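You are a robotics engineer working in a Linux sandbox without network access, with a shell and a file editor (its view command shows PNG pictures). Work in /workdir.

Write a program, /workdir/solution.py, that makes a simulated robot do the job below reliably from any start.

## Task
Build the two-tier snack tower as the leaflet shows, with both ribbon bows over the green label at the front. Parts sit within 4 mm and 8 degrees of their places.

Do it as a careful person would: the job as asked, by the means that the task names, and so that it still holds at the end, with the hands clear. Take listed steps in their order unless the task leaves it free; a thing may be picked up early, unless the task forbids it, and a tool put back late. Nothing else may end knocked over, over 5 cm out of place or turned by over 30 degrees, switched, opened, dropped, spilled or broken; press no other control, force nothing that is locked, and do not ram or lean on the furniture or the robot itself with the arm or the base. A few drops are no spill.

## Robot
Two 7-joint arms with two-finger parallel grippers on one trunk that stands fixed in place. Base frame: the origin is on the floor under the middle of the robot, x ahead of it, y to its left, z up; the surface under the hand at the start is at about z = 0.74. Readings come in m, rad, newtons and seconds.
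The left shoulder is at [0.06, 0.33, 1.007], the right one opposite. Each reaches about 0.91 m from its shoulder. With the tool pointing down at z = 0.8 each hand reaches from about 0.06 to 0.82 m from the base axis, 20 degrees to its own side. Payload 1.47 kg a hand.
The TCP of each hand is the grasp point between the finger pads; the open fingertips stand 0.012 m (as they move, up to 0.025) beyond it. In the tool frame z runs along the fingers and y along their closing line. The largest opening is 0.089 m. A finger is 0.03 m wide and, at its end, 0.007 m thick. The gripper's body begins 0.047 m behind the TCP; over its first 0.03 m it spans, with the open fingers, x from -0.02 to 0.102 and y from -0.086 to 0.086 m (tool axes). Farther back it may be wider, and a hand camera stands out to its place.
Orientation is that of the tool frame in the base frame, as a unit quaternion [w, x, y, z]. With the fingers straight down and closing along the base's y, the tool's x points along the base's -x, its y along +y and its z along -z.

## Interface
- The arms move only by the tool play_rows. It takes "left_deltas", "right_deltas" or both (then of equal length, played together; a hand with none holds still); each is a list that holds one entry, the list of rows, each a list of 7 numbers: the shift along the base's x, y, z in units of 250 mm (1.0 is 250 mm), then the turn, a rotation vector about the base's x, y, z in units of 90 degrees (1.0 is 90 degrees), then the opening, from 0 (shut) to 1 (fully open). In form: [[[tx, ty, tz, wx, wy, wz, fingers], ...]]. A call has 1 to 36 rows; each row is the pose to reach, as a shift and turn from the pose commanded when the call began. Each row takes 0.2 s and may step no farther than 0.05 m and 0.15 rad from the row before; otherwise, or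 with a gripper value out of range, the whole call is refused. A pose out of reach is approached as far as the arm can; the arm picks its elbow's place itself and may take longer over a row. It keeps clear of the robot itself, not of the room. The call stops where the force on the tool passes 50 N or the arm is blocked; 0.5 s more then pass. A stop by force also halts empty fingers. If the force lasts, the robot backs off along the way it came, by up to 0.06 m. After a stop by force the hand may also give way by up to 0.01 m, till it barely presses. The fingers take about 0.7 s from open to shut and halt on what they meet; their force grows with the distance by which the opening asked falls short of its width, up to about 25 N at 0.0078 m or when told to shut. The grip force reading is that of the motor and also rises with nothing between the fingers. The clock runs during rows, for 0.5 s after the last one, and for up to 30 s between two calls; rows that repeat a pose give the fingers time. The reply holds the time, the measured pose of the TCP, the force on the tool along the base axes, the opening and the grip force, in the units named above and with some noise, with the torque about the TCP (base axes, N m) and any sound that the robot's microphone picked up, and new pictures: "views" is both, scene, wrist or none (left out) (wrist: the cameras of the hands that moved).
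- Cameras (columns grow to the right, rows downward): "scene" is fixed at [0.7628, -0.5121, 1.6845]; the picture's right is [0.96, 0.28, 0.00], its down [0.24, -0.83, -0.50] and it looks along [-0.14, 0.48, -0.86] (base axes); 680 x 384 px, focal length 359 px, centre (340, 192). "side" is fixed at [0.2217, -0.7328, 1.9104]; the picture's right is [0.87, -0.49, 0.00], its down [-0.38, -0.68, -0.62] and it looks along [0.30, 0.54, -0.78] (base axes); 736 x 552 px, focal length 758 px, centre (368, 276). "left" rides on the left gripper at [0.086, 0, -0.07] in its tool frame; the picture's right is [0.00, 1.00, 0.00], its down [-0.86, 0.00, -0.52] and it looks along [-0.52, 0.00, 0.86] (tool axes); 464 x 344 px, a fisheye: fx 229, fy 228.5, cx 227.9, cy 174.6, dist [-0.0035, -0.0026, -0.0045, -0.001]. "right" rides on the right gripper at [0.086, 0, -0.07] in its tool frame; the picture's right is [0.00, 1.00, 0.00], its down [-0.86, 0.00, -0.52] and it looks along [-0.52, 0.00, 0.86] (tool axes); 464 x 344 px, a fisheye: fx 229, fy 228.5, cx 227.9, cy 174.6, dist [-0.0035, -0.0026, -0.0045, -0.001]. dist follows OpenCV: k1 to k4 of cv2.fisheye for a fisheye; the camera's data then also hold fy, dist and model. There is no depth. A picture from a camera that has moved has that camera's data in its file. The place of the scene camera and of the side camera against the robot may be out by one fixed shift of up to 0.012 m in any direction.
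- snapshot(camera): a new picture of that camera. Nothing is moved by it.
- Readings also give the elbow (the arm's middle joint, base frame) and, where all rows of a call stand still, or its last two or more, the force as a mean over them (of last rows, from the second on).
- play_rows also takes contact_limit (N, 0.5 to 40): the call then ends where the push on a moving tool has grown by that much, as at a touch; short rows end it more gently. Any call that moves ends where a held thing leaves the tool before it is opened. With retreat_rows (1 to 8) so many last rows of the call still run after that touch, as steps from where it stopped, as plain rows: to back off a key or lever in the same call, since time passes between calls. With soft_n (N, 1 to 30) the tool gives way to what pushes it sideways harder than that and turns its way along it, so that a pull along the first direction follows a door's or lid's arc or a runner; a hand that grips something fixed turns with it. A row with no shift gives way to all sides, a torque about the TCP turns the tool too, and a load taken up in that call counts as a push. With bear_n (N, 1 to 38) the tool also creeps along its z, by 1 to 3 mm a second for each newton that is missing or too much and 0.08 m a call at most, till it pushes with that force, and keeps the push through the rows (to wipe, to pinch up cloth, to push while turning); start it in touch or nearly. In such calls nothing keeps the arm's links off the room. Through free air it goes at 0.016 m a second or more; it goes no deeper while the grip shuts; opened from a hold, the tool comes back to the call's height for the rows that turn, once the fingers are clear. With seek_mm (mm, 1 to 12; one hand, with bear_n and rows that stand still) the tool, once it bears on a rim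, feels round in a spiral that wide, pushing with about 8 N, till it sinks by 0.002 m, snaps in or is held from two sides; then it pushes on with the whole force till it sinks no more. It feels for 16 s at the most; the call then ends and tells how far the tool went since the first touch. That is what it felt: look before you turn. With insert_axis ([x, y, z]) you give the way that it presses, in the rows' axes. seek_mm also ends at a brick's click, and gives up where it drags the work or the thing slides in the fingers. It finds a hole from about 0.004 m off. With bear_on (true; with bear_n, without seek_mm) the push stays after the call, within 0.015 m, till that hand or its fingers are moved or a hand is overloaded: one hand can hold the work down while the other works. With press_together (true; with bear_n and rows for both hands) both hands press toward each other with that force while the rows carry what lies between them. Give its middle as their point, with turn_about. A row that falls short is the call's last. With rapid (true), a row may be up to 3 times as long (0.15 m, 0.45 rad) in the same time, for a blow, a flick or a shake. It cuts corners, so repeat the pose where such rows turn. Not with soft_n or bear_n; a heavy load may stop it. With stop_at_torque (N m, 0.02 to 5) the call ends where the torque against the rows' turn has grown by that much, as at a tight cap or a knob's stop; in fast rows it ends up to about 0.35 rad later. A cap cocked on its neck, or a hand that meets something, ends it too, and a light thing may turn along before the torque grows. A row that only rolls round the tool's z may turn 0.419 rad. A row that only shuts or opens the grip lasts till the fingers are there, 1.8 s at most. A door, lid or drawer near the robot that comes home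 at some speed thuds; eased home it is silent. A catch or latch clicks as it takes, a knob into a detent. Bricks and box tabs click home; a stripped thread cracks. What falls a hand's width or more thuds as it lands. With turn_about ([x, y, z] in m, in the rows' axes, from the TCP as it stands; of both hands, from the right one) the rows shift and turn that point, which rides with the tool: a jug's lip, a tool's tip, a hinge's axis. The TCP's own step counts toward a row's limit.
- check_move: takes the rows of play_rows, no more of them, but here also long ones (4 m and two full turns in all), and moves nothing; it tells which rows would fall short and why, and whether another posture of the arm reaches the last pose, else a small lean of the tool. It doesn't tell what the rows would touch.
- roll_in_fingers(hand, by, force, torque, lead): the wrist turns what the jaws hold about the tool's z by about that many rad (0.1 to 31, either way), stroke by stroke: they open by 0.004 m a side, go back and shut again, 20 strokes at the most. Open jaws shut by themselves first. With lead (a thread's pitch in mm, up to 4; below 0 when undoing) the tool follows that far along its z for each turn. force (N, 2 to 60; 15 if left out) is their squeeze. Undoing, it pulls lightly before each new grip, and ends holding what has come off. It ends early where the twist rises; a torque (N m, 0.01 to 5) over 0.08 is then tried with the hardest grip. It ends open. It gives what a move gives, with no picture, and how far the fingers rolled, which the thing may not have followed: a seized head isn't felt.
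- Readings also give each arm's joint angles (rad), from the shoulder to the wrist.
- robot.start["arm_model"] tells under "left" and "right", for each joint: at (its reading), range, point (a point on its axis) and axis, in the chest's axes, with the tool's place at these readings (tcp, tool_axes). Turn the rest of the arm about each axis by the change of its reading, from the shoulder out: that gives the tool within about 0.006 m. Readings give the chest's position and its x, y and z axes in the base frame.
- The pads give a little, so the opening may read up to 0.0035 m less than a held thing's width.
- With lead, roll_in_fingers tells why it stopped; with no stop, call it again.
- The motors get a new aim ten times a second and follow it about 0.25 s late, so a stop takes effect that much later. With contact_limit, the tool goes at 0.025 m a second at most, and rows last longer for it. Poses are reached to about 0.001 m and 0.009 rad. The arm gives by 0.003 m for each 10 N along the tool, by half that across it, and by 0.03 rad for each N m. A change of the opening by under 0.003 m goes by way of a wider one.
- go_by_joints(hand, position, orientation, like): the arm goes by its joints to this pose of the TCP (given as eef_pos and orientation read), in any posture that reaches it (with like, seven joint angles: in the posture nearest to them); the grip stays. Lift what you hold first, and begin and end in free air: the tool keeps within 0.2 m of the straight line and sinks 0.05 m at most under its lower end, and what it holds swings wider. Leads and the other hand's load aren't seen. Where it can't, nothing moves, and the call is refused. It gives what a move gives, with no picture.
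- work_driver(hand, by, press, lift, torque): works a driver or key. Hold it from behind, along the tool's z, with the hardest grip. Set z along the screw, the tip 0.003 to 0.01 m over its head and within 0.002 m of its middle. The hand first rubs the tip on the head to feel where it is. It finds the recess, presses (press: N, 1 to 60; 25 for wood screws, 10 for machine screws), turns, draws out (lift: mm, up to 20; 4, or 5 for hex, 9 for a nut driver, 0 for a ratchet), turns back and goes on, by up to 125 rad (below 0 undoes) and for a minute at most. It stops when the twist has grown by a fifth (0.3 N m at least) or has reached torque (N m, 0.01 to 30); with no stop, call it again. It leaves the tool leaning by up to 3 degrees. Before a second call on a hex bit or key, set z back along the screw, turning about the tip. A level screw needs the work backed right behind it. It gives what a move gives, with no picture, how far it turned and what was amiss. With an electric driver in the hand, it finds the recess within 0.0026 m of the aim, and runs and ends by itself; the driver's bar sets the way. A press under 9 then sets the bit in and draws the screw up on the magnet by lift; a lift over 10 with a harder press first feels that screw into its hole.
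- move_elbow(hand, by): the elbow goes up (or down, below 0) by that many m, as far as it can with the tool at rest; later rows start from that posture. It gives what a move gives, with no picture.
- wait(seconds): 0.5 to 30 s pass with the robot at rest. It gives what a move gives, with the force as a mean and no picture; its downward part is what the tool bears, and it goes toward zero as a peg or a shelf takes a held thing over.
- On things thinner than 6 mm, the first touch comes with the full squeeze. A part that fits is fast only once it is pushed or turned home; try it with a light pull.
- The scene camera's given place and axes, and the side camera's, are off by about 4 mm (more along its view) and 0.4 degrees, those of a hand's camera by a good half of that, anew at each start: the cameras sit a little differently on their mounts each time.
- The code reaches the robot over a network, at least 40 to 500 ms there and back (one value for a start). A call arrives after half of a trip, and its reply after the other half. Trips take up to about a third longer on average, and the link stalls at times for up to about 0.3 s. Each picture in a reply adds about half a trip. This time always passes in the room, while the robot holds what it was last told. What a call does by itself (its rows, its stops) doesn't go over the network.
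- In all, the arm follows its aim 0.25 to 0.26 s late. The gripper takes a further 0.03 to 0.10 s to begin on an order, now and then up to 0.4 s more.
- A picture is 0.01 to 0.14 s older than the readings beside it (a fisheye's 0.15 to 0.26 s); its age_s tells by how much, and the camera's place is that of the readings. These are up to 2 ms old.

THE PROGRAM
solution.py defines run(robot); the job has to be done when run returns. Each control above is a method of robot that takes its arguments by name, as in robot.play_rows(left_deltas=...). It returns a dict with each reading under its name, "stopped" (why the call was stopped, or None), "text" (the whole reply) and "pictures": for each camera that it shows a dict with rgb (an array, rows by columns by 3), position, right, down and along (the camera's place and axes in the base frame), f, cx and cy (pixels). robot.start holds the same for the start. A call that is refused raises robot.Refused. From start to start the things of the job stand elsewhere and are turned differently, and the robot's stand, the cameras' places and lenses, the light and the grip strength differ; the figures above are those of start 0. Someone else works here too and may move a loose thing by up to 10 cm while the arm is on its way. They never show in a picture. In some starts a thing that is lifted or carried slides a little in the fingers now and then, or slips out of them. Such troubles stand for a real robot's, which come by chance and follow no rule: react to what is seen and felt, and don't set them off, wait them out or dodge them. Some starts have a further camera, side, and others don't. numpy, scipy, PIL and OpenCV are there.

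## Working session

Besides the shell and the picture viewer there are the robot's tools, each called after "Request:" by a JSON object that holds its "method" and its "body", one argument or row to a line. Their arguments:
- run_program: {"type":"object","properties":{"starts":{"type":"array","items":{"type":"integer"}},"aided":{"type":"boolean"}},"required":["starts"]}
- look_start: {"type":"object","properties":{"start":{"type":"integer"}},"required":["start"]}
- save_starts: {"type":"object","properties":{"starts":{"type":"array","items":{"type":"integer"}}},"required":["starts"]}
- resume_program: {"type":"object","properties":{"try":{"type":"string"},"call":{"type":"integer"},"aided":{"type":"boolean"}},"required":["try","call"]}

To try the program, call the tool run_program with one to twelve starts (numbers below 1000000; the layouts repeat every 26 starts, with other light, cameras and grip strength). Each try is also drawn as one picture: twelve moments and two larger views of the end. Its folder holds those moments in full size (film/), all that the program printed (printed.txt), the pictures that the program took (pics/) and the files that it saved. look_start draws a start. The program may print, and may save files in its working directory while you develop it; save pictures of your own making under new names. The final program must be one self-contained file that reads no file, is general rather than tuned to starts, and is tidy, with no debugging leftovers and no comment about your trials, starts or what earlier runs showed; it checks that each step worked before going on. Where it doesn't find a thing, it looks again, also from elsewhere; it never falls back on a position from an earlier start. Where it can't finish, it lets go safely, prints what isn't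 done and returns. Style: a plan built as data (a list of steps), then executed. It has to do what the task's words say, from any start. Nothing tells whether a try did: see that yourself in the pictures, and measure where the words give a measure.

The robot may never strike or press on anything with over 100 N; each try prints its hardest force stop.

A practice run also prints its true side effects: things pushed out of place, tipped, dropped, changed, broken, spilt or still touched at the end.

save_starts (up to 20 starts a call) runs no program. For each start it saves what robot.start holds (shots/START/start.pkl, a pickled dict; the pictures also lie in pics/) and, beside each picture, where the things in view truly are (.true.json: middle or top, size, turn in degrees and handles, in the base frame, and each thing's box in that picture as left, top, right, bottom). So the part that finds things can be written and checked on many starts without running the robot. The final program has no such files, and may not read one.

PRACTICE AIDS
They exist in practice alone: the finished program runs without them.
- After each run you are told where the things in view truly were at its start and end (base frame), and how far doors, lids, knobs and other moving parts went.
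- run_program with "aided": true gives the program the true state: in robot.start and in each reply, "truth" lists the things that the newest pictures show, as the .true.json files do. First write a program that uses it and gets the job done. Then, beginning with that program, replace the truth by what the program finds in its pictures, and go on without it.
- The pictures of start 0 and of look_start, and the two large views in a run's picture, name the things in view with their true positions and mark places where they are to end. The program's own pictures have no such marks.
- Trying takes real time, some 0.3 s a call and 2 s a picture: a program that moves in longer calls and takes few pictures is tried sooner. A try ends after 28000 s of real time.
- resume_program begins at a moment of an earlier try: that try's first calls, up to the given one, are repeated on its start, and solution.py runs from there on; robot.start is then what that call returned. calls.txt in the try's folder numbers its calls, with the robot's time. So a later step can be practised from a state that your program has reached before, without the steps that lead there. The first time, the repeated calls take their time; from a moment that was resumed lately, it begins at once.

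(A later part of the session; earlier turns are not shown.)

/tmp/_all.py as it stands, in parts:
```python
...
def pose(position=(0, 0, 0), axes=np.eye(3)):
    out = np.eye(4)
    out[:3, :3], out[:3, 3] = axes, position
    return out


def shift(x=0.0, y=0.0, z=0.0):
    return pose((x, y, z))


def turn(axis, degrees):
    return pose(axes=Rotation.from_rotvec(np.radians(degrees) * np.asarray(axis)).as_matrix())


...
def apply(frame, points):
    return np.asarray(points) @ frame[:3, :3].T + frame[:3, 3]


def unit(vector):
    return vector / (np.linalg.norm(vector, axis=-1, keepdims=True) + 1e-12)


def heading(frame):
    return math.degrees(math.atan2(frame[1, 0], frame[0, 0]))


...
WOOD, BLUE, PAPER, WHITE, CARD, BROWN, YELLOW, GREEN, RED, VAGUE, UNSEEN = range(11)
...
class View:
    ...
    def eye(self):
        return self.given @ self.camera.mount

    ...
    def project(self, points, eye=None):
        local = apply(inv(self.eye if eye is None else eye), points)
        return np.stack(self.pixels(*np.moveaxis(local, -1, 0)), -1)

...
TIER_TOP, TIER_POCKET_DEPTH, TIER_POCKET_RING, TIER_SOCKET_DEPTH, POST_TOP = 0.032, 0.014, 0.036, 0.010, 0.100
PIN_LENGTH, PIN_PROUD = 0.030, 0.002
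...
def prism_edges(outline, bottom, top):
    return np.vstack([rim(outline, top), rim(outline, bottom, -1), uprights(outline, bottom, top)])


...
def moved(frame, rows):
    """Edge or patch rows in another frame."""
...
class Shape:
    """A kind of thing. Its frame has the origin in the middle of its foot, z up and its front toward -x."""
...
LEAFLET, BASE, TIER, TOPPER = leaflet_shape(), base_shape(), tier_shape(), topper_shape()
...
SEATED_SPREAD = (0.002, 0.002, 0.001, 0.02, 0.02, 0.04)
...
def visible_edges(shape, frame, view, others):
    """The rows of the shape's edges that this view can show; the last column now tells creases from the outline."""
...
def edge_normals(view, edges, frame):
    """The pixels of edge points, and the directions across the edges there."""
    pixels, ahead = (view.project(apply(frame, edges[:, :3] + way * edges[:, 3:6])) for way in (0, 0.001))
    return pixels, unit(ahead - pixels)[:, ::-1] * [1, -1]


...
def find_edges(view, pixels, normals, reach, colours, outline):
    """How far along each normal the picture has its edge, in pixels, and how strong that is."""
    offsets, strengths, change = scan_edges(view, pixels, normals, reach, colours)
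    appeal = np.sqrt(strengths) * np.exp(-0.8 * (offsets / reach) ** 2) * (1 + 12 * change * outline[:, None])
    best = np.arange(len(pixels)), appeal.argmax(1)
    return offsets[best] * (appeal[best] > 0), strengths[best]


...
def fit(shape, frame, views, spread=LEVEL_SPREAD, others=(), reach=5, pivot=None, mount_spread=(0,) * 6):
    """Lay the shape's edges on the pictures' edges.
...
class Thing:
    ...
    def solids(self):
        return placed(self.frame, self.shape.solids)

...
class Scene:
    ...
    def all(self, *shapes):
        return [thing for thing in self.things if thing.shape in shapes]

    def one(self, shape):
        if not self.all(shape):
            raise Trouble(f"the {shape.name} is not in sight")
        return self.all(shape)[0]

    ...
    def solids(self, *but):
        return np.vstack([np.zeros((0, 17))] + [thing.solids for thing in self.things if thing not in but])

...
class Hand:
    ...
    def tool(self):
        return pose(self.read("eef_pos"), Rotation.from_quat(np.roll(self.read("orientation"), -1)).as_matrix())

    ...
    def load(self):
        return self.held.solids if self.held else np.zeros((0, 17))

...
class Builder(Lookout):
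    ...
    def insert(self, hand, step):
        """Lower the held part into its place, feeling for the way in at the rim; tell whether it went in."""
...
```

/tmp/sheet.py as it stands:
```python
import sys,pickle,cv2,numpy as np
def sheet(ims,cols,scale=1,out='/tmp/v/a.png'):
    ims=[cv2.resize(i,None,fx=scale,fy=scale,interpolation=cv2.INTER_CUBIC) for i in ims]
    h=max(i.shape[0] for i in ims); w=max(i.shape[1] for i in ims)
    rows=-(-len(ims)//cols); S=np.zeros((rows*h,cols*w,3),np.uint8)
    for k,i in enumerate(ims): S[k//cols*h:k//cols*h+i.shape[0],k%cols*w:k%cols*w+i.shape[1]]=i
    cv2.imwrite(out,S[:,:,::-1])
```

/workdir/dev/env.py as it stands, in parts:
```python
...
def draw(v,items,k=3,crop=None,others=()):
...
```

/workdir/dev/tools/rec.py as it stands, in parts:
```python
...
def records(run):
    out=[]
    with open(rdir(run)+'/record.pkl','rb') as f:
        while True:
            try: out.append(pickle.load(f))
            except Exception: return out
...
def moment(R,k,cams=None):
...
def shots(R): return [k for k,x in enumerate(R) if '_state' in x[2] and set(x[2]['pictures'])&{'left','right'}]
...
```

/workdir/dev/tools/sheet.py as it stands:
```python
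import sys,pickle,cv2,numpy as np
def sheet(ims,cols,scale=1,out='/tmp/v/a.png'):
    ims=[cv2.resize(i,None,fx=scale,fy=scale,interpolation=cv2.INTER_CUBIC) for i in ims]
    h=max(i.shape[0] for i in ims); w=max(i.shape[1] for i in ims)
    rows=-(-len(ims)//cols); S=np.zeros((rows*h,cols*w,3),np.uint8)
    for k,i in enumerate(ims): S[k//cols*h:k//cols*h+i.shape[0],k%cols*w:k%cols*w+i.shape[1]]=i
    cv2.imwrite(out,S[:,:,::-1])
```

```bash
cd /workdir/dev; cat p4_shapes.py; cat tools/rec.py; cat /tmp/t10.py
```

```text
# ---------------------------------------------------------------- the parts' shapes

TABLE, MAT_TOP = 0.740, 0.749
MAT_SIZE = np.array([0.32, 0.84])
BASE_TOP, BASE_POCKET_DEPTH, BASE_POCKET_RING = 0.032, 0.018, 0.066
TIER_TOP, TIER_POCKET_DEPTH, TIER_POCKET_RING, TIER_SOCKET_DEPTH, POST_TOP = 0.032, 0.014, 0.036, 0.010, 0.100
PIN_LENGTH, PIN_PROUD = 0.030, 0.002
ROUNDING = 0.00022


def circle(radius, count=48, centre=(0, 0), span=(0, 360)):
    angles = np.radians(np.linspace(*span, count, endpoint=False))
    return radius * np.c_[np.cos(angles), np.sin(angles)] + centre


def oblong(x, y, frame=pose()):
    return apply(frame, np.array([(-x, -y, 0), (x, -y, 0), (x, y, 0), (-x, y, 0)]) / 2)[:, :2]


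def level(points, height):
    return np.c_[points, np.full(len(points), height)]


def pieces(outline, pitch):
    """Middles and lengths (as vectors) of short pieces along a closed outline."""
    middles, vectors = [], []
    for a, b in zip(outline, np.roll(outline, -1, 0)):
        count = max(1, round(np.linalg.norm(b - a) / pitch))
        middles += [a + (b - a) * (k + 0.5) / count for k in range(count)]
        vectors += [(b - a) / count] * count
    return np.array(middles), np.array(vectors)


def rim(outline, height, side=1, walled=True):
    """Edge points as rows: place, direction, normals of the two faces, and whether they meet sharply."""
    middles, vectors = pieces(outline, max(0.004, np.ptp(outline, axis=0).max() / 30))
    along = unit(level(vectors, 0))
    face = np.tile(side * Z, (len(along), 1))
    return np.c_[level(middles, height), along, face, np.cross(along, Z) if walled else face, np.ones(len(along))]


def uprights(outline, bottom, top):
    after = np.cross(unit(level(np.roll(outline, -1, 0) - outline, 0)), Z)
    before = np.roll(after, 1, 0)
    sharp = (after * before).sum(1) < 0.5
    count = max(1, round((top - bottom) / 0.005))
    return np.vstack([np.c_[level(outline, z), np.tile(Z, (len(outline), 1)), before, after, sharp]
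                      for z in bottom + (np.arange(count) + 0.5) * (top - bottom) / count])


def prism_edges(outline, bottom, top):
    return np.vstack([rim(outline, top), rim(outline, bottom, -1), uprights(outline, bottom, top)])


def cap(outline, height, pitch, side=1, holes=()):
    """Patches of a level face as rows: place, and normal times area."""
    low, size = outline.min(0), np.ptp(outline, axis=0)
    counts = np.maximum(1, np.round(size / pitch)).astype(int)
    points = low + (np.indices(counts).reshape(2, -1).T + 0.5) * size / counts
    inside = [[cv2.pointPolygonTest(loop.astype(np.float32), point.tolist(), False) > 0 for point in points]
              for loop in (outline, *holes)]
    points = points[np.array(inside[0]) & ~np.any(inside[1:], 0)]
    return np.c_[level(points, height), np.tile(side * Z * np.prod(size / counts), (len(points), 1))]


def wall(outline, bottom, top, pitch):
    middles, vectors = pieces(outline, pitch)
    count = max(1, round((top - bottom) / pitch))
    step = (top - bottom) / count
    return np.vstack([np.c_[level(middles, bottom + (k + 0.5) * step), np.cross(level(vectors, 0), Z) * step]
                      for k in range(count)])


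def prism_patches(outline, bottom, top, pitch):
    return np.vstack([cap(outline, top, pitch), cap(outline, bottom, pitch, -1), wall(outline, bottom, top, pitch)])


def moved(frame, rows):
    """Edge or patch rows in another frame."""
    out = rows.copy()
    for k in range(0, rows.shape[1] - 2, 3):
        out[:, k:k + 3] = rows[:, k:k + 3] @ frame[:3, :3].T
    out[:, :3] += frame[:3, 3]
    return out


@dataclass(eq=False)
class Shape:
    """A kind of thing. Its frame has the origin in the middle of its foot, z up and its front toward -x."""
    name: str
    colours: tuple
    edges: np.ndarray
    patches: np.ndarray
    solids: list
    rests: list = field(default_factory=lambda: [pose()])
    size: tuple = None
    symmetries: list = field(default_factory=lambda: [pose()])

    def __post_init__(self):
        self.middle = (self.edges[:, :3].min(0) + self.edges[:, :3].max(0)) / 2
        self.radius = np.linalg.norm(self.edges[:, :3] - self.middle, axis=1).max()


def box_shape(name, colour, thick, wide, tall, may_lie=True):
    outline = oblong(thick, wide)
    lying = [shift(z=thick / 2) @ turn(Y, 90), shift(z=wide / 2) @ turn(X, 90)][:may_lie * (1 + (thick != wide))]
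    ends = [pose(), shift(z=tall) @ turn(X, 180)][:1 + (thick == wide)]
    edges = prism_edges(oblong(thick - 2 * ROUNDING, wide - 2 * ROUNDING), ROUNDING, tall - ROUNDING)
    return Shape(name, (colour,), edges, prism_patches(outline, 0, tall, wide / 4),
                 [solid(shift(z=tall / 2), (thick / 2, wide / 2, tall / 2))],
                 [pose()] + [rest @ shift(z=-tall / 2) for rest in lying], (thick, wide, tall),
                 [end @ turn(Z, angle) for end in ends for angle in range(0, 360, 90 if thick == wide else 180)])


def pocket(ring, degrees, height):
    """The frame of a pocket, so many degrees round from the front."""
    return turn(Z, degrees) @ shift(-ring, 0, height)


def base_shape():
    holes = [oblong(0.024, 0.040, pocket(BASE_POCKET_RING, a, 0)) for a in range(0, 360, 45)] + [oblong(0.042, 0.042)]
    white = circle(0.0895, 96)
    edges = [rim(hole, BASE_TOP, walled=False) for hole in holes] + [rim(white, BASE_TOP)]
    return Shape("base", (WHITE, YELLOW, PAPER), np.vstack(edges), cap(white, BASE_TOP, 0.009, holes=holes),
                 [drum(0.108, 0, 0.012), drum(0.0895, 0, BASE_TOP)])


def label_shape():
    patches = np.array([np.r_[pocket(0.0895, angle, height)[:3, 3], -1.6e-5 * turn(Z, angle)[:3, 0]]
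                        for angle in np.arange(-15, 16, 2.5) for height in (0.018, 0.022, 0.026)])
    return Shape("label", (GREEN,), patches, patches, [])


def tier_shape():
    holes = [oblong(0.018, 0.034, pocket(TIER_POCKET_RING, a, 0)) for a in range(0, 360, 90)]
    white, post = circle(0.058, 64), circle(0.013, 32)
    edges = [rim(hole, TIER_TOP, walled=False) for hole in holes] + [rim(white, TIER_TOP), rim(post, POST_TOP)]
    edges += [uprights(post, TIER_TOP + 0.01, POST_TOP), rim(circle(0.0035, 12), POST_TOP, walled=False)]
    return Shape("upper tier", (WHITE, YELLOW, PAPER), np.vstack(edges),
                 cap(white, TIER_TOP, 0.007, holes=holes + [post]),
                 [drum(0.049, 0, 0.010), drum(0.066, 0.010, 0.014), drum(0.058, 0.010, TIER_TOP),
                  drum(0.013, TIER_TOP, POST_TOP)], symmetries=[turn(Z, angle) for angle in range(0, 360, 90)])


def hoop_shape(name, radius):
    tall, thick = 0.026, 0.003
    outer, inner = circle(radius, 72), circle(radius - thick, 72)[::-1]
    knot = oblong(0.018, 0.014, shift(-radius - 0.009))
    edges = np.vstack([prism_edges(outer, 0, tall), prism_edges(inner, 0, tall), rim(knot, 0.024)])
    crown = np.c_[level(circle(radius - thick / 2, 36), tall), np.tile(Z * thick * radius * np.pi / 18, (36, 1))]
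    patches = np.vstack([wall(outer[::2], 0, tall, 0.012), wall(inner[::2], 0, tall, 0.012), crown,
                         prism_patches(knot, 0.002, 0.024, 0.007)])
    band = [solid(pocket(radius - thick / 2, a, tall / 2), (thick / 2, radius * np.pi / 24, tall / 2))
            for a in range(0, 360, 15)]
    bow = block((-radius - 0.017, -radius), (-0.029, 0.029), (0.002, 0.024))
    return Shape(name, (RED,), edges, patches, band + [bow], size=(2 * radius, 2 * radius, tall))


def topper_shape():
    centre, half = np.array([0, 0.0385]), 0.007
    hollow = centre + 0.0052 * np.array([math.cos(math.radians(119)), math.sin(math.radians(119))])
    crescent = np.vstack([circle(0.0255, 26, centre, (172, 426)), circle(0.0227, 24, hollow, (415, 183))])
    neck = oblong(2 * half, 0.013)
    pin = circle(0.00275, 16)
    upright = pose(axes=np.array([Y, Z, X]).T)
    edges = np.vstack([moved(upright, prism_edges(crescent, -half, half)), uprights(neck, 0, 0.012),
                       rim(neck, 0, -1), uprights(pin, 0.003 - PIN_LENGTH, -0.001)])
    patches = np.vstack([moved(upright, cap(crescent, side * half, 0.003, side)) for side in (1, -1)]
                        + [moved(upright, wall(crescent[::2], -half, half, 0.007)), wall(neck, 0, 0.013, 0.005)])
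    solids = [solid(shift(z=centre[1]) @ upright, (0, 0, half), disc=0.0255),
              solid(shift(z=0.0065), (half, 0.0065, 0.0065)), drum(0.00275, -PIN_LENGTH, 0)]
    rests = [shift(z=0.036 + PIN_PROUD)] + [shift(z=half) @ turn(Y, a) @ shift(z=-0.03) for a in (90, -90)]
    return Shape("crescent topper", (YELLOW,), edges, patches, solids, rests)


def leaflet_shape():
    slope = shift(-0.005, 0, 0.005) @ turn(Y, -60) @ shift(0.153)
    sheet = oblong(0.306, 0.42)
    return Shape("leaflet", (PAPER, WHITE, CARD, BROWN, YELLOW, GREEN, RED), moved(slope, rim(sheet, 0, walled=False)),
                 moved(slope, cap(sheet, 0, 0.025)),
                 [solid(slope @ shift(z=-0.002), (0.153, 0.21, 0.002)), block((0.02, 0.17), (-0.21, 0.21), (0, 0.004)),
                  block((0.135, 0.17), (-0.21, 0.21), (0, 0.25))])


MAT = Shape("mat", (BLUE,), rim(oblong(*MAT_SIZE), MAT_TOP - TABLE), cap(oblong(*MAT_SIZE), MAT_TOP - TABLE, 0.025), [])
LEAFLET, BASE, TIER, TOPPER = leaflet_shape(), base_shape(), tier_shape(), topper_shape()
LABEL = label_shape()
LARGE_HOOP, SMALL_HOOP = hoop_shape("large hoop", 0.0855), hoop_shape("small hoop", 0.052)
COLUMN = box_shape("card column", CARD, 0.040, 0.040, 0.094)
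GREEN_PACK = box_shape("green pack", GREEN, 0.022, 0.038, 0.092)
BROWN_PACK = box_shape("brown pack", BROWN, 0.022, 0.038, 0.092)
TOFFEE = box_shape("toffee bar", YELLOW, 0.016, 0.032, 0.070)
STAND = box_shape("topper's stand", CARD, 0.036, 0.056, 0.036, may_lie=False)
BOXES, HOOPS = (COLUMN, GREEN_PACK, BROWN_PACK, TOFFEE), (LARGE_HOOP, SMALL_HOOP)


import sys; sys.path.insert(0,'/workdir/dev')
from env import *
import env
def rdir(run): return glob.glob(f'/workdir/runs/{run}*')[0] if not os.path.isdir(f'/workdir/runs/{run}') else f'/workdir/runs/{run}'
def records(run):
    out=[]
    with open(rdir(run)+'/record.pkl','rb') as f:
        while True:
            try: out.append(pickle.load(f))
            except Exception: return out
def decode(r):
    r=dict(r)
    if r.get('pictures'): r['pictures']={k:{**p,'rgb':cv2.imdecode(p['rgb'],1)} for k,p in r['pictures'].items()}
    return r
class Stop(BaseException): pass
class Replay:
    class Refused(Exception): pass
    def __init__(s,R,until=10**9): s.R=R; s.k=0; s.until=until; s.start=decode(R[0][2])
    def __getattr__(s,name):
        def call(**a):
            s.k+=1
            if s.k>=len(s.R) or s.k>s.until or s.R[s.k][0]!=name: raise Stop(f'{s.k} {name}')
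            r=s.R[s.k][2]
            if 'refused' in r: raise s.Refused(r['refused'])
            return decode(r)
        return call
def moment(R,k,cams=None):
    "builder with the state at call k, its hand and view"
    r=decode(R[k][2]); st=r['_state']; Recorder.count=k
    class Rb: start={**decode(R[0][2]),**r}
    b=Builder(Rb); b.scene.mat=st['mat']; b.scene.things=[Thing(SHAPES[n],f,PLAN[i+1] if i else None) for n,f,i in st['things']]
    for h in b.hands:
        m,held=st['hands'][h.side]; h.camera.mount=m; h.held=held and Thing(SHAPES[held[0]],held[1]); h.opening=h.width
    side=[x for x in r['pictures'] if x in('left','right')][0]; h=[x for x in b.hands if x.side==side][0]
    if cams is not None: h.camera.mat,h.camera.wood=cams.get(side,(h.camera.mat,h.camera.wood))
    v=View(r['pictures'][side],h.camera,[*placed(h.tool,HOUSING[:2]+fingers(h.width)),*b.other(h).solids()[0]])
    if cams is not None: cams[side]=(h.camera.mat,h.camera.wood)
    return b,h,v
def shots(R): return [k for k,x in enumerate(R) if '_state' in x[2] and set(x[2]['pictures'])&{'left','right'}]
def views_between(R,a,c,at=None):
    "views of calls a..c, with the builder and mounts of the first picture after c (or at)"
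    S=shots(R); b,_,_=moment(R,at or min([x for x in S if x>c] or [S[-1]])); V=[]; cams={}
    for k in S:
        if a<=k<=c:
            _,h,v=moment(R,k,cams); v.camera=[x for x in b.hands if x.side==h.side][0].camera; v.k=k; V.append(v)
    return b,V
def overlay(b,h,v,k=2):
    items=[(t.shape,t.frame) for t in b.scene.things]+([(h.held.shape,h.tool@h.held.frame)] if h.held else [])
    im=cv2.resize(v.image,None,fx=k,fy=k,interpolation=cv2.INTER_CUBIC)
    for i,(sh,f) in enumerate(items):
        oth=np.vstack([np.zeros((0,17))]+[placed(g,s2.solids) for j,(s2,g) in enumerate(items) if j!=i])
        e=visible_edges(sh,f,v,oth)
        if len(e):
            for q in (v.project(apply(f,e[:,:3]))+.5)*k-.5: cv2.circle(im,tuple((q*4).round().astype(int).tolist()),4,(255,0,255),-1,cv2.LINE_AA,2)
    return im
def show(run,ks,k=1.5,labels=True,cols=2):
    R=records(run); S=shots(R); ims=[]
    for c in ks:
        c=max(x for x in S if x<=c); b,h,v=moment(R,c); im=overlay(b,h,v,k); cv2.putText(im,str(c),(5,20),0,.7,(255,255,255),2); ims.append(im)
        if labels: ims.append(cv2.resize(PAL[v.labels],None,fx=k,fy=k,interpolation=cv2.INTER_NEAREST))
    sheet(ims,cols)
if __name__=='__main__':
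    if sys.argv[1]=='redo':
        R=records(sys.argv[2]); os.chdir(rdir(sys.argv[2]))
        try: run(Replay(R))
        except Stop as e: print('stop',e)
    else: show(sys.argv[1],[int(a) for a in sys.argv[2:] if a!='-n'],labels='-n' not in sys.argv)
import sys,time; sys.path.insert(0,'/workdir/dev/tools')
from rec import *
np.set_printoptions(precision=1,linewidth=200)
D=pickle.load(open('/tmp/held.pkl','rb')); stats=collections.defaultdict(list); t0=time.time(); n=0
for run,k,idx,first,R in D:
    b,h,v=moment(R,k); sh=h.held.shape
    if sh is BASE or first[0]!=sh.name: continue
    F=min((first[1]@s for s in sh.symmetries),key=lambda f:apart(f,h.held.frame)[1]); tool=h.tool; oth=b.scene.solids(); pads=tool@shift(z=.012)
    E=tool@F; ends=[np.zeros(3)]+([Z*sh.size[2]] if sh in BOXES else []); low=min(ends,key=lambda p:apply(E,p)[2])
    if sh is TOPPER: low=-Z*PIN_LENGTH
    r=fit_held(sh,E,tool,v,oth); base=(apply(inv(tool)@r.frame,low)-apply(F,low))*1e3; errs=[]
    for dz,p in ((-.003,0),(-.006,0),(-.002,4),(0,-6)):
        q=fit_held(sh,shift(z=-dz)@pads@turn(Y,p)@inv(pads)@r.frame,tool,v,oth); n+=1
        errs.append(np.linalg.norm((apply(q.frame,low)-apply(r.frame,low))[:2])*1e3)
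    stats[sh.name].append([*base,*errs])
    if np.abs(base).max()>1.6 or max(errs)>1.2 or r.support<.6: print(run[-2:],k,idx,sh.name[:6],round(slant(tool)),base,round(apart(r.frame,E)[1],1),round(r.support,2),r.count,np.array(errs))
for k,s in stats.items(): print(k,len(s),np.median(s,0),np.median(np.abs(s),0)[:3])
print((time.time()-t0)/n/1.25)
```

```bash
cd /workdir/runs; ls | tail -5; for s in 0 5 19; do echo == $s; grep -E "track (base|upper)|STEP (lower|set|put a toffee bar at the back|put the cres)" 014_start$s/printed.txt | head -95 | awk '/STEP/{printf "\n%s %s %s %s: ", $1,$3,$4,$5; next} {printf "%s%s/%s ", substr($3,1,1), $(NF-1), $NF}' | cut -c1-700; echo; done; echo; cat 01[234]_start*/printed.txt | grep search | awk '{k=$3; if ($1+0==0) n=substr($1,2)+0; if (n<90) print k, $(NF-2), $(NF-1), $NF}' | sort -k1,1 -k4,4n | awk '{a[$1]=a[$1] " " $3 "/" $4; c[$1]++; if (c[$1]==7) print $1, a[$1]} END{for (k in c) if (c[k]<7) print k, a[k]}'
```

```text
013_start0
014_start0
014_start19
014_start5
014_start9
== 0
b1/297 b1/274 b0.989/285 b0.983/229 b1/158 b1/152 b1/207 b1/118 b1/118 b0.994/173 b1/95 b0.959/148 b0.995/214 b1/185 b1/197 b1/128 b1/102 b1/101 b1/92 b1/71 b1/66 b0.957/70 b0.984/63 b1/40 b1/35 b1/29 b1/36 
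[243] lower the large: b0.944/18 b0.909/11 b0.846/13 
[262] set the upper: u0.897/195 b0.929/14 
[282] set the upper: b0.8/25 
[294] set the upper: b0.6/10 b0.839/31 b0.667/3 b0.833/6 u0.974/190 
[307] put a toffee: 
[326] put a toffee: b0.778/27 u0.991/107 b1/24 u0.948/96 b1/25 u0.956/90 b1/27 b1/1 u0.962/182 b1/1 u0.886/167 b1/1 u0.948/193 b0/0 u0.956/159 b1/1 u0.948/193 b0/0 u0.918/170 b0/0 u0.903/196 b1/1 u0.973/182 b1/1 u0.892/167 b0/0 u0.935/170 b0/0 u0.975/162 b0/0 u0.948/172 b0/2 b0.5/6 u0.987/79 b0/0 u0.871/171 b1/5 u0.988/83 b0.677/31 u0.804/92 b0.913/23 u0.897/97 b0.913/23 u0.857/105 b0.826/23 b1/4 u0.982/57 b1/1 u0.864/81 b0.846/13 u0.875/40 

== 5
b1/363 b1/363 b1/297 b1/274 b1/274 b1/252 b0.984/188 b0.994/178 b0.995/199 b1/144 b1/142 b0.986/285 b0.991/212 b0.995/215 b0.985/134 b0.973/74 b1/93 b1/141 b1/103 b0.955/111 b1/92 b1/71 b0.958/72 b0.94/67 b0.976/41 b1/34 b0.904/83 b0.938/32 b0.977/44 
[249] lower the large: b0.647/17 b0.97/33 b0.545/44 
[268] set the upper: u0.933/194 b0.684/19 b0.697/33 b0.88/25 b0.909/22 u0.963/188 
[288] put a toffee: 

== 19
b1/367 b0.994/357 b1/302 b1/279 b1/277 b1/224 b1/156 b1/149 b0.992/127 b1/88 b1/113 b0.995/193 b0.994/168 b0.994/159 b0.996/225 b0.994/160 b0.987/157 b0.966/145 b0.991/109 b1/103 b0.979/96 b1/69 b1/65 b1/89 b0.966/59 b0.978/46 b1/37 b0.911/45 b1/40 
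[288] lower the large: b0.905/42 b0.788/33 b0.588/34 
[308] set the upper: u0.876/194 b0.811/37 b1/18 b1/10 b1/17 u0.963/189 
[329] put a toffee: b0.815/27 u1/105 b1/20 u0.928/83 b1/26 b1/1 u0.968/186 b0/0 u0.969/162 b0/0 u0.912/160 b0/0 u0.951/164 b0/0 u0.918/158 b1/1 u0.974/189 b0/0 u0.958/165 b0.5/2 


base  0.94/0.57 0.95/0.76 0.95/0.76 0.95/0.78 0.94/0.79 0.96/0.84 0.98/0.98
brown  0.81/0.44 0.89/0.48 0.85/0.55 0.89/0.58 0.95/0.65 0.92/0.7 0.89/0.73
green  0.86/0.57 0.87/0.57 0.87/0.6 0.92/0.65 0.92/0.65 0.89/0.67 0.92/0.68
toffee  0.91/0.53 0.86/0.53 0.89/0.67 0.6/0.68 0.91/0.69 0.88/0.74 0.79/0.74
small  0.82/0.6 0.86/0.78 0.85/0.79 0.84/0.83 0.84/0.83 0.87/0.84
crescent  0.69/0.55 0.64/0.56 0.76/0.56 0.71/0.57 0.73/0.57 0.68/0.57
large  0.84/0.54 0.77/0.77 0.85/0.78 0.87/0.82 0.83/0.83 0.83/0.83
upper  0.89/0.31 0.92/0.83 0.93/0.84 0.92/0.87 0.9/0.88 0.93/0.89
card  0.96/0.51 0.89/0.78 0.89/0.78 0.9/0.8 0.9/0.82 0.89/0.84
```

```bash
cd /workdir/runs; grep -n -E "^\[(6[0-9][0-9])\]|Trouble" 014_start0/printed.txt | sed -n 1,60p | cut -c1-170
```

```text
134:Trouble, put a brown pack at the front left of the base: the brown pack slipped out of the fingers.
178:Trouble, set the upper tier on the column: the brown pack is not where it was.
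184:Trouble, set the upper tier on the column: the base is not where it was.
206:Trouble, put a toffee bar at the back of the upper tier: the large hoop is not where it was.
242:Trouble, put a toffee bar at the right of the upper tier: the base is not where it was.
258:Trouble, put a toffee bar at the right of the upper tier: the large hoop is not where it was.
271:Trouble, put a toffee bar at the right of the upper tier: the toffee bar is not where it was.
313:Trouble, put a toffee bar at the left of the upper tier: the large hoop is not where it was.
352:Trouble, put a toffee bar at the front of the upper tier: the toffee bar slipped out of the fingers.
369:Trouble, put a toffee bar at the front of the upper tier: the large hoop is not where it was.
427:[603] track base [0. 0. 0.] 0 0 0
428:[603] track upper tier [ 0.17  0.01 -0.  ] 0.466 0.952 105
429:[603] measure small hoop 0.913 206 0.913 [ 0.41  0.24 -1.54] 0.871 [ 0.4   0.23 -1.54] 0.879
430:[605] track base [0. 0. 0.] 0 0 0
431:[605] track upper tier [ 0.11 -0.06 -0.21] 0.127 0.912 102
432:[605] measure small hoop 0.922 205 0.917 [-1.85 -1.52  3.14] 3.21 [-1.83 -1.52  3.12] 3.65
433:[607] short right [ 0.0009 -0.0003  0.0052] stopped in row 24 (right hand): the force on the tool changed by as much as was asked; the [-0.1 -0.9  0.9]
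434:[607] INSERT lower the small hoop round the bars [ 0.6  -0.06  1.71] 0.128 [-0.1 -0.9  0.9]
435:[611] track base [0. 0. 0.] 0 0 0
436:[611] track small hoop [0.66 0.42 2.67] 0.932 0.93 100
437:[611] STEP put the crescent in the post 1.2e+03
438:[611] fetch right crescent topper [ 0.7342 -0.3519  0.803 ] slant 2.89 0.014 0.009 1.04
439:[615] track crescent topper [-2.41  1.35  0.23] 0.51 0.586 70
440:[618] gripped -0.0002 [ 0.55 -0.74  0.42] 0.231 [ 0.4 -0.5  0.6]
441:[622] track base [0.46 0.29 0.  ] 4.31e-05 1 27
442:[622] track upper tier [ 0.12  0.65 -0.05] 0.166 0.979 94
443:[622] measure crescent topper 0.684 19 0.75 [ 0.92 -0.03  0.36] 0.118 [ 2.76 -0.01  4.98] 8.42
444:[624] track base [-0.49  0.06  0.  ] 0.32 1 32
445:[624] track upper tier [ 0.21 -0.1  -0.06] 0.237 0.945 91
446:[624] measure crescent topper 0.65 20 0.75 [0.1  0.34 0.05] 0.278 [2.66 0.43 0.43] 5.01
447:[626] short right [-0.0001 -0.      0.0305] stopped in row 5 (right hand): the force on the tool changed by as much as was asked; the  [-0.6 -0.3  1. ]
448:[626] INSERT put the crescent in the post [ 0.15  0.18 26.94] 0.311 [-0.6 -0.3  1. ]
449:[627] seek  
450:[627] SOUGHT [-0.8   0.52 22.54] 0.407 [-0.1 -0.2 -0.3]
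451:[628] INSERT put the crescent in the post [ 0.3062  1.1021 -0.7629] 0.303 [0.6 0.9 3.1]
452:[632] track base [0.08 0.14 0.  ] 6.99e-05 1 29
453:[632] track crescent topper [-1.54 -2.22 -0.08] 1.34 0.459 74
454:[632] STEP check the whole tower 1.24e+03
455:[640] gone large hoop [0.5521 0.0035 0.7939] 562 723 0.411 241
456:[640] final card column [ 0.23 -1.58 -0.57] 0.351 0 0
457:[640] final green pack [0.93 1.19 0.16] 0.654 0.73 37
458:[640] final green pack [1.85 0.19 0.1 ] 1.8 0.716 67
459:[640] final green pack [ 0.77 -0.14  0.07] 1.09 0.726 62
460:[640] final green pack [ 1.13 -2.06  0.07] 2.04 0.812 96
461:[640] final brown pack [ 1.76  1.03 -0.01] 1.01 0.821 39
462:[640] final brown pack [0.02 0.38 0.37] 0.333 0.708 72
463:[640] final brown pack [0.65 0.05 0.05] 0.157 0.389 72
464:[640] final brown pack [-0.92 -1.09  0.17] 0.449 0.77 74
465:[640] final upper tier [1.97 0.39 0.95] 1.89 0.84 200
466:[640] final toffee bar [-0.2838 -0.1666  0.9684] 0.816 0.741 81
467:[640] final toffee bar [-1.06  1.    2.14] 1.14 0.784 102
468:[640] final toffee bar [-0.17  0.29  2.  ] 0.899 0.765 136
469:[640] final toffee bar [ 0.16 -0.01  2.16] 0.766 0.776 143
470:[640] final small hoop [0.41 0.97 1.48] 1.49 0.608 378
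471:[640] final crescent topper [-2.57 -1.53 -0.42] 1.24 0.532 299
472:Trouble, check the whole tower: a part is out of its place.
473:[648] missing ['large hoop']
474:[672] missing ['large hoop']
475:[696] STEP lower the large hoop round the packs 1.36e+03
476:Trouble, lower the large hoop round the packs: no grip on the large hoop was found.
```

```bash
cd /workdir/dev; cat env.py | head -70; cat tools/ed.py
```

```text
import glob,pickle,sys,os,json
_src=''.join(open(f).read() for f in sorted(glob.glob('/workdir/dev/p[0-9]*_*.py')))
open('/tmp/_all.py','w').write(_src)
exec(compile(_src,'/tmp/_all.py','exec'))
np.set_printoptions(precision=4,suppress=True,linewidth=160)
sys.path.insert(0,'/workdir/dev/tools')
def start_of(s): return pickle.load(open(f'/workdir/shots/{s}/start.pkl','rb'))
def truth_of(s):
    out={}
    for f in sorted(glob.glob(f'/workdir/shots/{s%26}/pics/*.true.json')):
        for t in json.load(open(f))['things']: out[(t['name'],*np.round(t['centre'],2))]=t
    return list(out.values())
SETS={4:'007_start4',22:'007_start22',3:'008_start3',5:'008_start5',9:'008_start9',13:'008_start13',14:'008_start14',16:'008_start16',23:'008_start23'}
def raw_views(s): return pickle.load(open(f'/workdir/runs/{SETS[s]}/views.pkl','rb'))
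def room_of(s):
    h=[t for t in truth_of(s) if 'hoop' in t['name']][0]['centre']
    return np.array([round(h[0]/.05-11.6)*.05+.62,round((h[1]+.04)/.05)*.05+.29,0])
def P(p): return {k:(np.array(v) if k in('position','right','down','along') else v) for k,v in p.items()}
from sheet import sheet
def tool_of(st,h): return pose(st[f'{h}_eef_pos'],Rotation.from_quat(np.roll(st[f'{h}_orientation'],-1)).as_matrix())
def views_of(s):
    cams={'left':Camera(),'right':Camera()}; out=[]
    for tag,h,p,st in raw_views(s):
        v=View(p,cams[h],placed(tool_of(st,h),HOUSING[:2]+fingers(st[f'{h}_gripper_width']))); v.tag,v.side=tag,h; out.append(v)
    return out
def draw(v,items,k=3,crop=None,others=()):
    im=cv2.resize(v.image,None,fx=k,fy=k,interpolation=cv2.INTER_CUBIC); P_=[]
    for sh,f in items:
        e=visible_edges(sh,f,v,others)
        if not len(e): continue
        p=(v.project(apply(f,e[:,:3]))+.5)*k-.5; P_.append(p)
        for q in p: cv2.circle(im,tuple((q*4).round().astype(int).tolist()),4,(255,0,255),-1,cv2.LINE_AA,2)
    if crop and P_:
        c=(np.vstack(P_).min(0)+np.vstack(P_).max(0))/2; im=cv2.getRectSubPix(im,(crop,crop),(float(c[0]),float(c[1])))
    return im
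def resid(shape,F,v,others=(),reach=2.5):
    e=visible_edges(shape,F,v,others)
    if not len(e): return e,np.zeros(0),np.zeros(0),np.zeros(0)
    w=moved(F,e); p=v.project(w[:,:3]); n=unit(v.project(w[:,:3]+.001*w[:,3:6])-p)[:,::-1]*[1,-1]
    out=np.where((np.abs(e[:,5])>.9)[:,None],unit(w[:,6:9]+w[:,9:12]),np.cross(w[:,3:6],F[:3,2])); g=((v.project(w[:,:3]+.001*out)-p)*n).sum(1)
    m,s=find_edges(v,p,n,reach,shape.colours,1-e[:,12]); return e,m*np.sign(g),np.abs(g),s
def calibrate(s,V):
    b=[t for t in truth_of(s) if 'base' in t['name']][0]
    F=shift(*b['centre'][:2],MAT_TOP)@turn(Z,b['yaw']+90); out={}
    for h in('left','right'):
        vs=[v for v in V if v.side==h]
        f=fit(BASE,F,vs,reach=7,mount_spread=[.003]*3+[.005]*3); out[h]=fit(BASE,f.frame,vs,reach=3,mount_spread=[.003]*3+[.005]*3).frame
    return out
KIND={'pan':GREEN_PACK,'cho':BROWN_PACK,'tof':TOFFEE,'car':COLUMN}
def true_frame(t):
    sh=KIND[t['name'][:3]]; thick,wide,tall=sh.size; c=np.array(t['centre']); F=pose(c)@turn(Z,t['yaw']+90)
    if t['tilt']>5:
        h=t['foot_top_z'][1]-t['foot_top_z'][0]
        if abs(h-wide)<.002 and wide!=thick: F=pose(c)@turn(Z,t['yaw'])@turn(X,90)
        else: F=F@turn(Y,t['tilt'])
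    return sh,F@shift(z=-tall/2)
PAL=np.array([(150,110,70),(60,90,200),(170,170,170),(255,255,255),(255,140,0),(90,30,10),(255,230,0),(0,200,0),(255,0,0),(30,30,30),(0,0,60)],np.uint8)
def crop(im,c,w,k): return cv2.resize(cv2.getRectSubPix(im,(w,w),(float(c[0]),float(c[1]))),None,fx=k,fy=k,interpolation=cv2.INTER_NEAREST if im.max()==255 and len(np.unique(im))<30 else cv2.INTER_CUBIC)
def near_views(V,p,n):
    ok=[v for v in V if sample(v.labels,*v.project(np.array([p])).T,UNSEEN,cv2.INTER_NEAREST)[0,0]!=UNSEEN and (p-v.eye[:3,3])@v.eye[:3,2]>0]
    return sorted(ok,key=lambda v:np.linalg.norm(v.eye[:3,3]-p))[:n]
def closeups(V,p,items,n=3,w=100,k=3):
    out=[]
    for v in near_views(V,np.array(p),n):
        c=v.project(np.array([p]))[0]; big=draw(v,items,k)
        out.append(np.vstack([cv2.getRectSubPix(big,(w*k,w*k),(float(c[0]*k+1),float(c[1]*k+1))),crop(PAL[v.labels],c.round(),w,k)]))
    return out
SHAPES={s.name:s for s in [*STOCK,LEAFLET,STAND]}
def true_frames(s,V):
    out=[]
def sub(f,a,b):
    f='/workdir/dev/'+[x for x in __import__('os').listdir('/workdir/dev') if x.startswith(f) and x.endswith('.py')][0]
    s=open(f).read(); assert s.count(a)==1,(f,s.count(a),a[:80]); open(f,'w').write(s.replace(a,b))
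def cut(f,a,b,new):
    "replace from the start of a up to (not including) b"
    f='/workdir/dev/'+[x for x in __import__('os').listdir('/workdir/dev') if x.startswith(f) and x.endswith('.py')][0]
    s=open(f).read(); assert s.count(a)==1,(f,s.count(a),a[:80]); i=s.index(a); j=s.index(b,i+1) if b else len(s); open(f,'w').write(s[:i]+new+s[j:])
```

```bash
cd /workdir/dev; cat > /tmp/t12.py <<'E'
import sys; sys.path.insert(0,'/workdir/dev/tools')
from rec import *
R=records('014_start0'); keep={k:R[k] for k in [0]+[k for k in shots(R) if 600<=k<=700]}
R2=[keep.get(k,(None,None,{})) for k in range(701)]; pickle.dump(R2,open('/tmp/end0.pkl','wb'))
print(shots(R2)); ims=[]
for k in (615,622,632,635,637,640):
    k=max(x for x in shots(R2) if x<=k); b,h,v=moment(R2,k)
    F=h.tool@h.held.frame if h.held else b.scene.one(TOPPER).frame
    if not h.held: F=fit(TOPPER,F,[v],SEATED_SPREAD,b.scene.solids(*b.scene.all(TOPPER))).frame
    c=v.project(apply(F,[(0,0,.025)]))[0]; big=draw(v,[(TOPPER,F)],4)
    ims.append(cv2.getRectSubPix(big,(480,480),(float(c[0]*4),float(c[1]*4))))
sheet(ims,3)
E
python3 /tmp/t12.py
```

```text
[603, 605, 611, 615, 622, 624, 632, 636, 638, 640, 644, 646, 648, 650, 653, 655, 657, 661, 664, 666, 668, 670, 672, 675, 678, 680, 682, 686, 688, 690, 692, 694, 696]
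```

View /tmp/v/a.png

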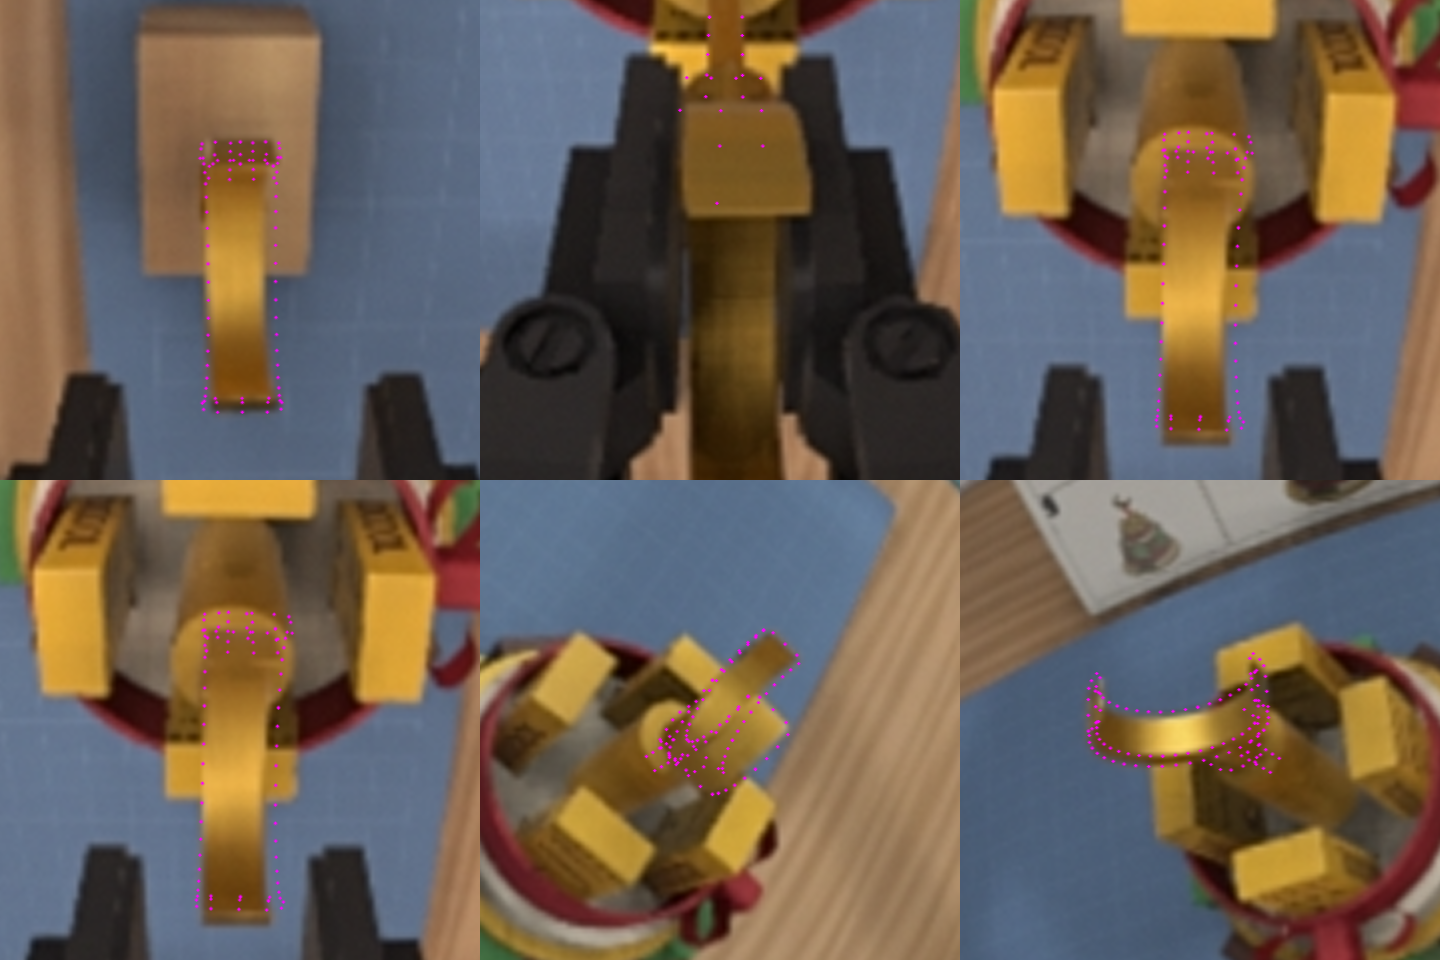

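```bash
cd /workdir/dev; cat > /tmp/t13.py <<'E'
import sys; sys.path.insert(0,'/workdir/dev/tools')
from rec import *
R2=pickle.load(open('/tmp/end0.pkl','rb')); ims=[]; L=[]
for k in shots(R2):
    if k<632: continue
    b,h,v=moment(R2,k); T=b.scene.one(TIER); r=fit(TIER,T.frame,[v],SEATED_SPREAD,b.scene.solids(T))
    F=r.frame@shift(z=POST_TOP+PIN_PROUD); F=pose(F[:3,3])@turn(Z,heading(b.scene.one(TOPPER).frame))
    p=apply(F,(0,0,.03)); d=v.eye[:3,3]-p; c=v.project(np.array([p]))[0]
    if r.count>40 and 30<c[0]<434 and 30<c[1]<314: L.append((abs(unit(d)[0])/np.linalg.norm(d),k,v,F,c,r.support,r.count))
L.sort(key=lambda x:-x[0])
for s,k,v,F,c,su,co in L[:6]:
    print(k,round(s,2),su,co); big=draw(v,[(TOPPER,F)],6); ims.append(cv2.getRectSubPix(big,(450,450),(float(c[0]*6),float(c[1]*6))))
sheet(ims,3)
E
python3 /tmp/t13.py; grep -i -h -o ".\{0,60\}topper.\{0,200\}" /workdir/shots/0/pics/*.true.json | head -3
```

```text
682 2.18 0.8888888888888888 54
638 1.85 0.7213114754098361 61
646 1.69 0.9074074074074074 54
640 1.58 0.90625 64
644 1.44 0.9090909090909091 55
636 0.81 0.8823529411764706 85
```

View /tmp/v/a.png

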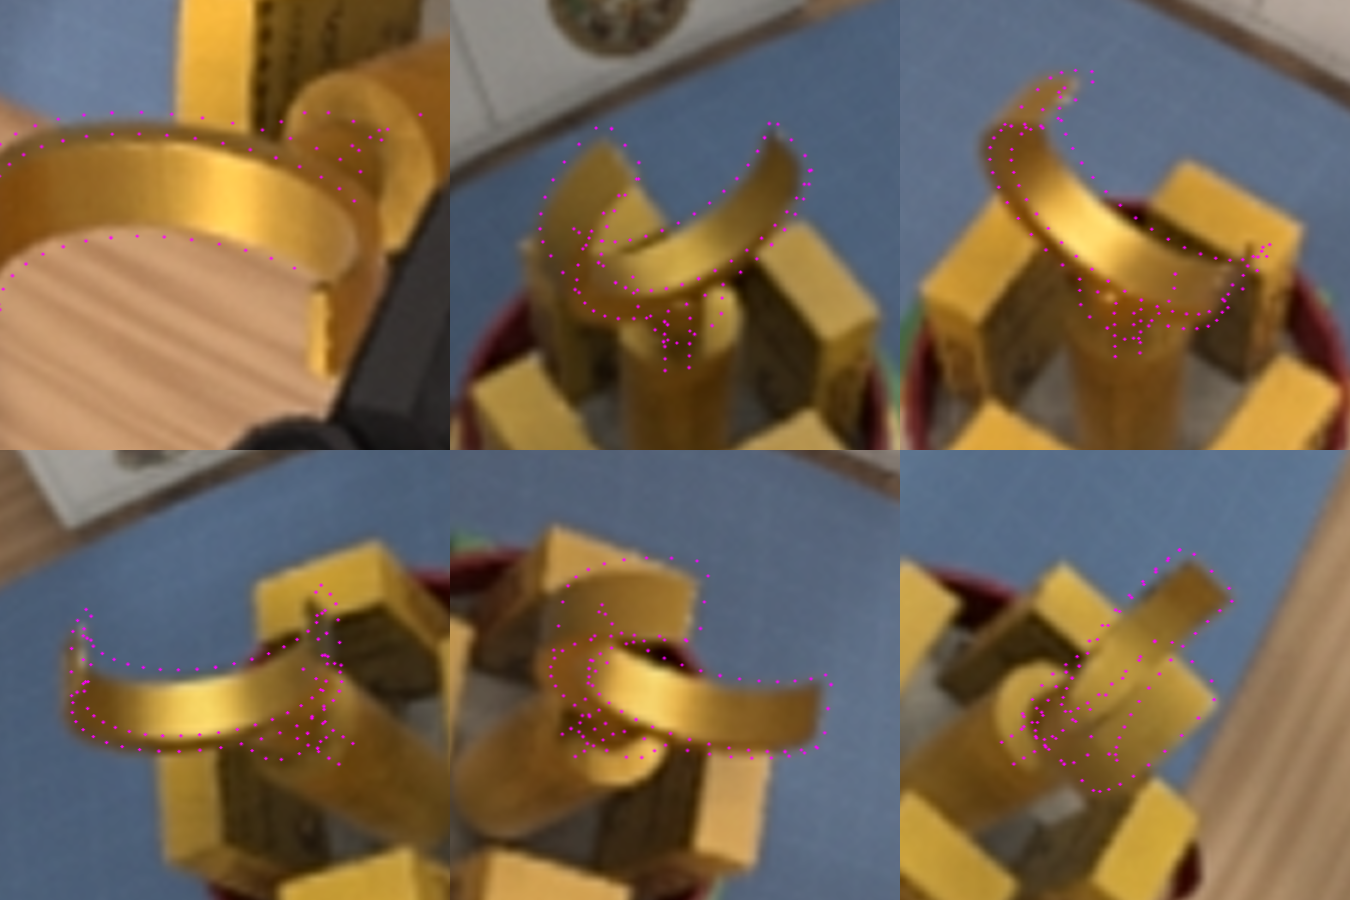

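```bash
cd /workdir/dev; cat > /tmp/t14.py <<'E'
import sys; sys.path.insert(0,'/workdir/dev/tools')
from rec import *
from scipy import optimize
R2=pickle.load(open('/tmp/end0.pkl','rb')); L=[]
for k in shots(R2):
    if k<632: continue
    b,h,v=moment(R2,k); T=b.scene.one(TIER); r=fit(TIER,T.frame,[v],SEATED_SPREAD,b.scene.solids(T))
    F=r.frame@shift(z=POST_TOP+PIN_PROUD); F=pose(F[:3,3])@turn(Z,heading(b.scene.one(TOPPER).frame))
    p=apply(F,(0,0,.03)); c=v.project(np.array([p]))[0]
    if r.count>30 and 30<c[0]<434 and 30<c[1]<314: L.append((k,v,F,c))
print([l[0] for l in L], heading(L[0][2]), heading(T.frame))
up=pose(axes=np.array([Y,Z,X]).T)
def model(p):
    h,Ro,cy,cz,hy,hz,Ri,a0,a1,yaw,dx=p
    C=np.array([cy,cz])/1e3; H=C+np.array([hy,hz])/1e3
    ang=lambda a:np.degrees(np.arctan2(*(C+Ro/1e3*np.array([np.cos(np.radians(a)),np.sin(np.radians(a))])-H)[::-1]))
    b0,b1=ang(a0)%360,ang(a1)%360+360
    arc=lambda R,c,a,b,n:c+R/1e3*np.c_[np.cos(np.radians(np.linspace(a,b,n))),np.sin(np.radians(np.linspace(a,b,n)))]
    o=np.vstack([arc(Ro,C,a0,a1,27),arc(Ri,H,b1,b0,25)])
    e=moved(turn(Z,yaw)@shift(dx/1e3)@up,prism_edges(o,-h/1e3,h/1e3))
    return Shape('t',(YELLOW,),e,TOPPER.patches,TOPPER.solids)
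G={}
def score(p,sig):
    sh=model(p); tot=0;n=0
    for k,v,F,c in L:
        e=visible_edges(sh,F,v,())
        if not len(e): continue
        px,no=edge_normals(v,e,F); m,s=find_edges(v,px,no,2.5,sh.colours,1-e[:,12])
        tot+=(np.exp(-(m/sig)**2)*np.clip(s/8,0,1)).sum(); n+=len(e)
    return tot/n
p=np.array([6,25.5,0,38.5,-2.5,4.55,22.7,174,420,0,0.]); sc=np.array([.4,.4,.4,.4,.4,.4,.4,3,3,1,.3]); rng=np.random.default_rng(1)
for it in range(22):
    sig=1.2 if it<8 else .8; s_=sc*(1.5 if it<6 else 1 if it<14 else .5)
    P_=p+rng.normal(size=(50,11))*s_; S=np.array([score(q,sig) for q in P_]); p=P_[np.argsort(-S)[:8]].mean(0)
    if it%4==1: print(it,p.round(1),round(score(p,.8),3))
sh=model(p); ims=[]
for k,v,F,c in L[:9]:
    big=draw(v,[(sh,F)],5); ims.append(cv2.getRectSubPix(big,(400,400),(float(c[0]*5),float(c[1]*5))))
sheet(ims[:8],4)
E
time python3 /tmp/t14.py
```

```text
[632, 636, 638, 640, 644, 646, 648, 682] -1.0238855665814897 -1.029182842797677
1 [  6.   25.7   0.5  38.3  -2.3   4.5  23.1 170.8 418.2   0.5  -0.8] 0.464
5 [  5.9  26.    1.6  38.3  -2.5   4.4  22.9 170.1 423.8   1.3  -0.7] 0.575
9 [  5.9  25.8   1.9  37.8  -2.8   4.3  23.  169.4 425.7   0.4  -0.9] 0.59
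13 [  5.9  25.7   2.   38.2  -3.2   4.4  22.7 168.4 425.    1.2  -0.7] 0.585
17 [  5.8  25.9   2.1  38.   -2.9   4.3  22.6 168.8 426.9   0.9  -0.8] 0.605
21 [  5.9  25.8   2.1  37.9  -3.    4.4  22.7 169.7 426.7   0.9  -0.8] 0.609
real	0m8.883s
user	0m8.814s
sys	0m0.181s
```

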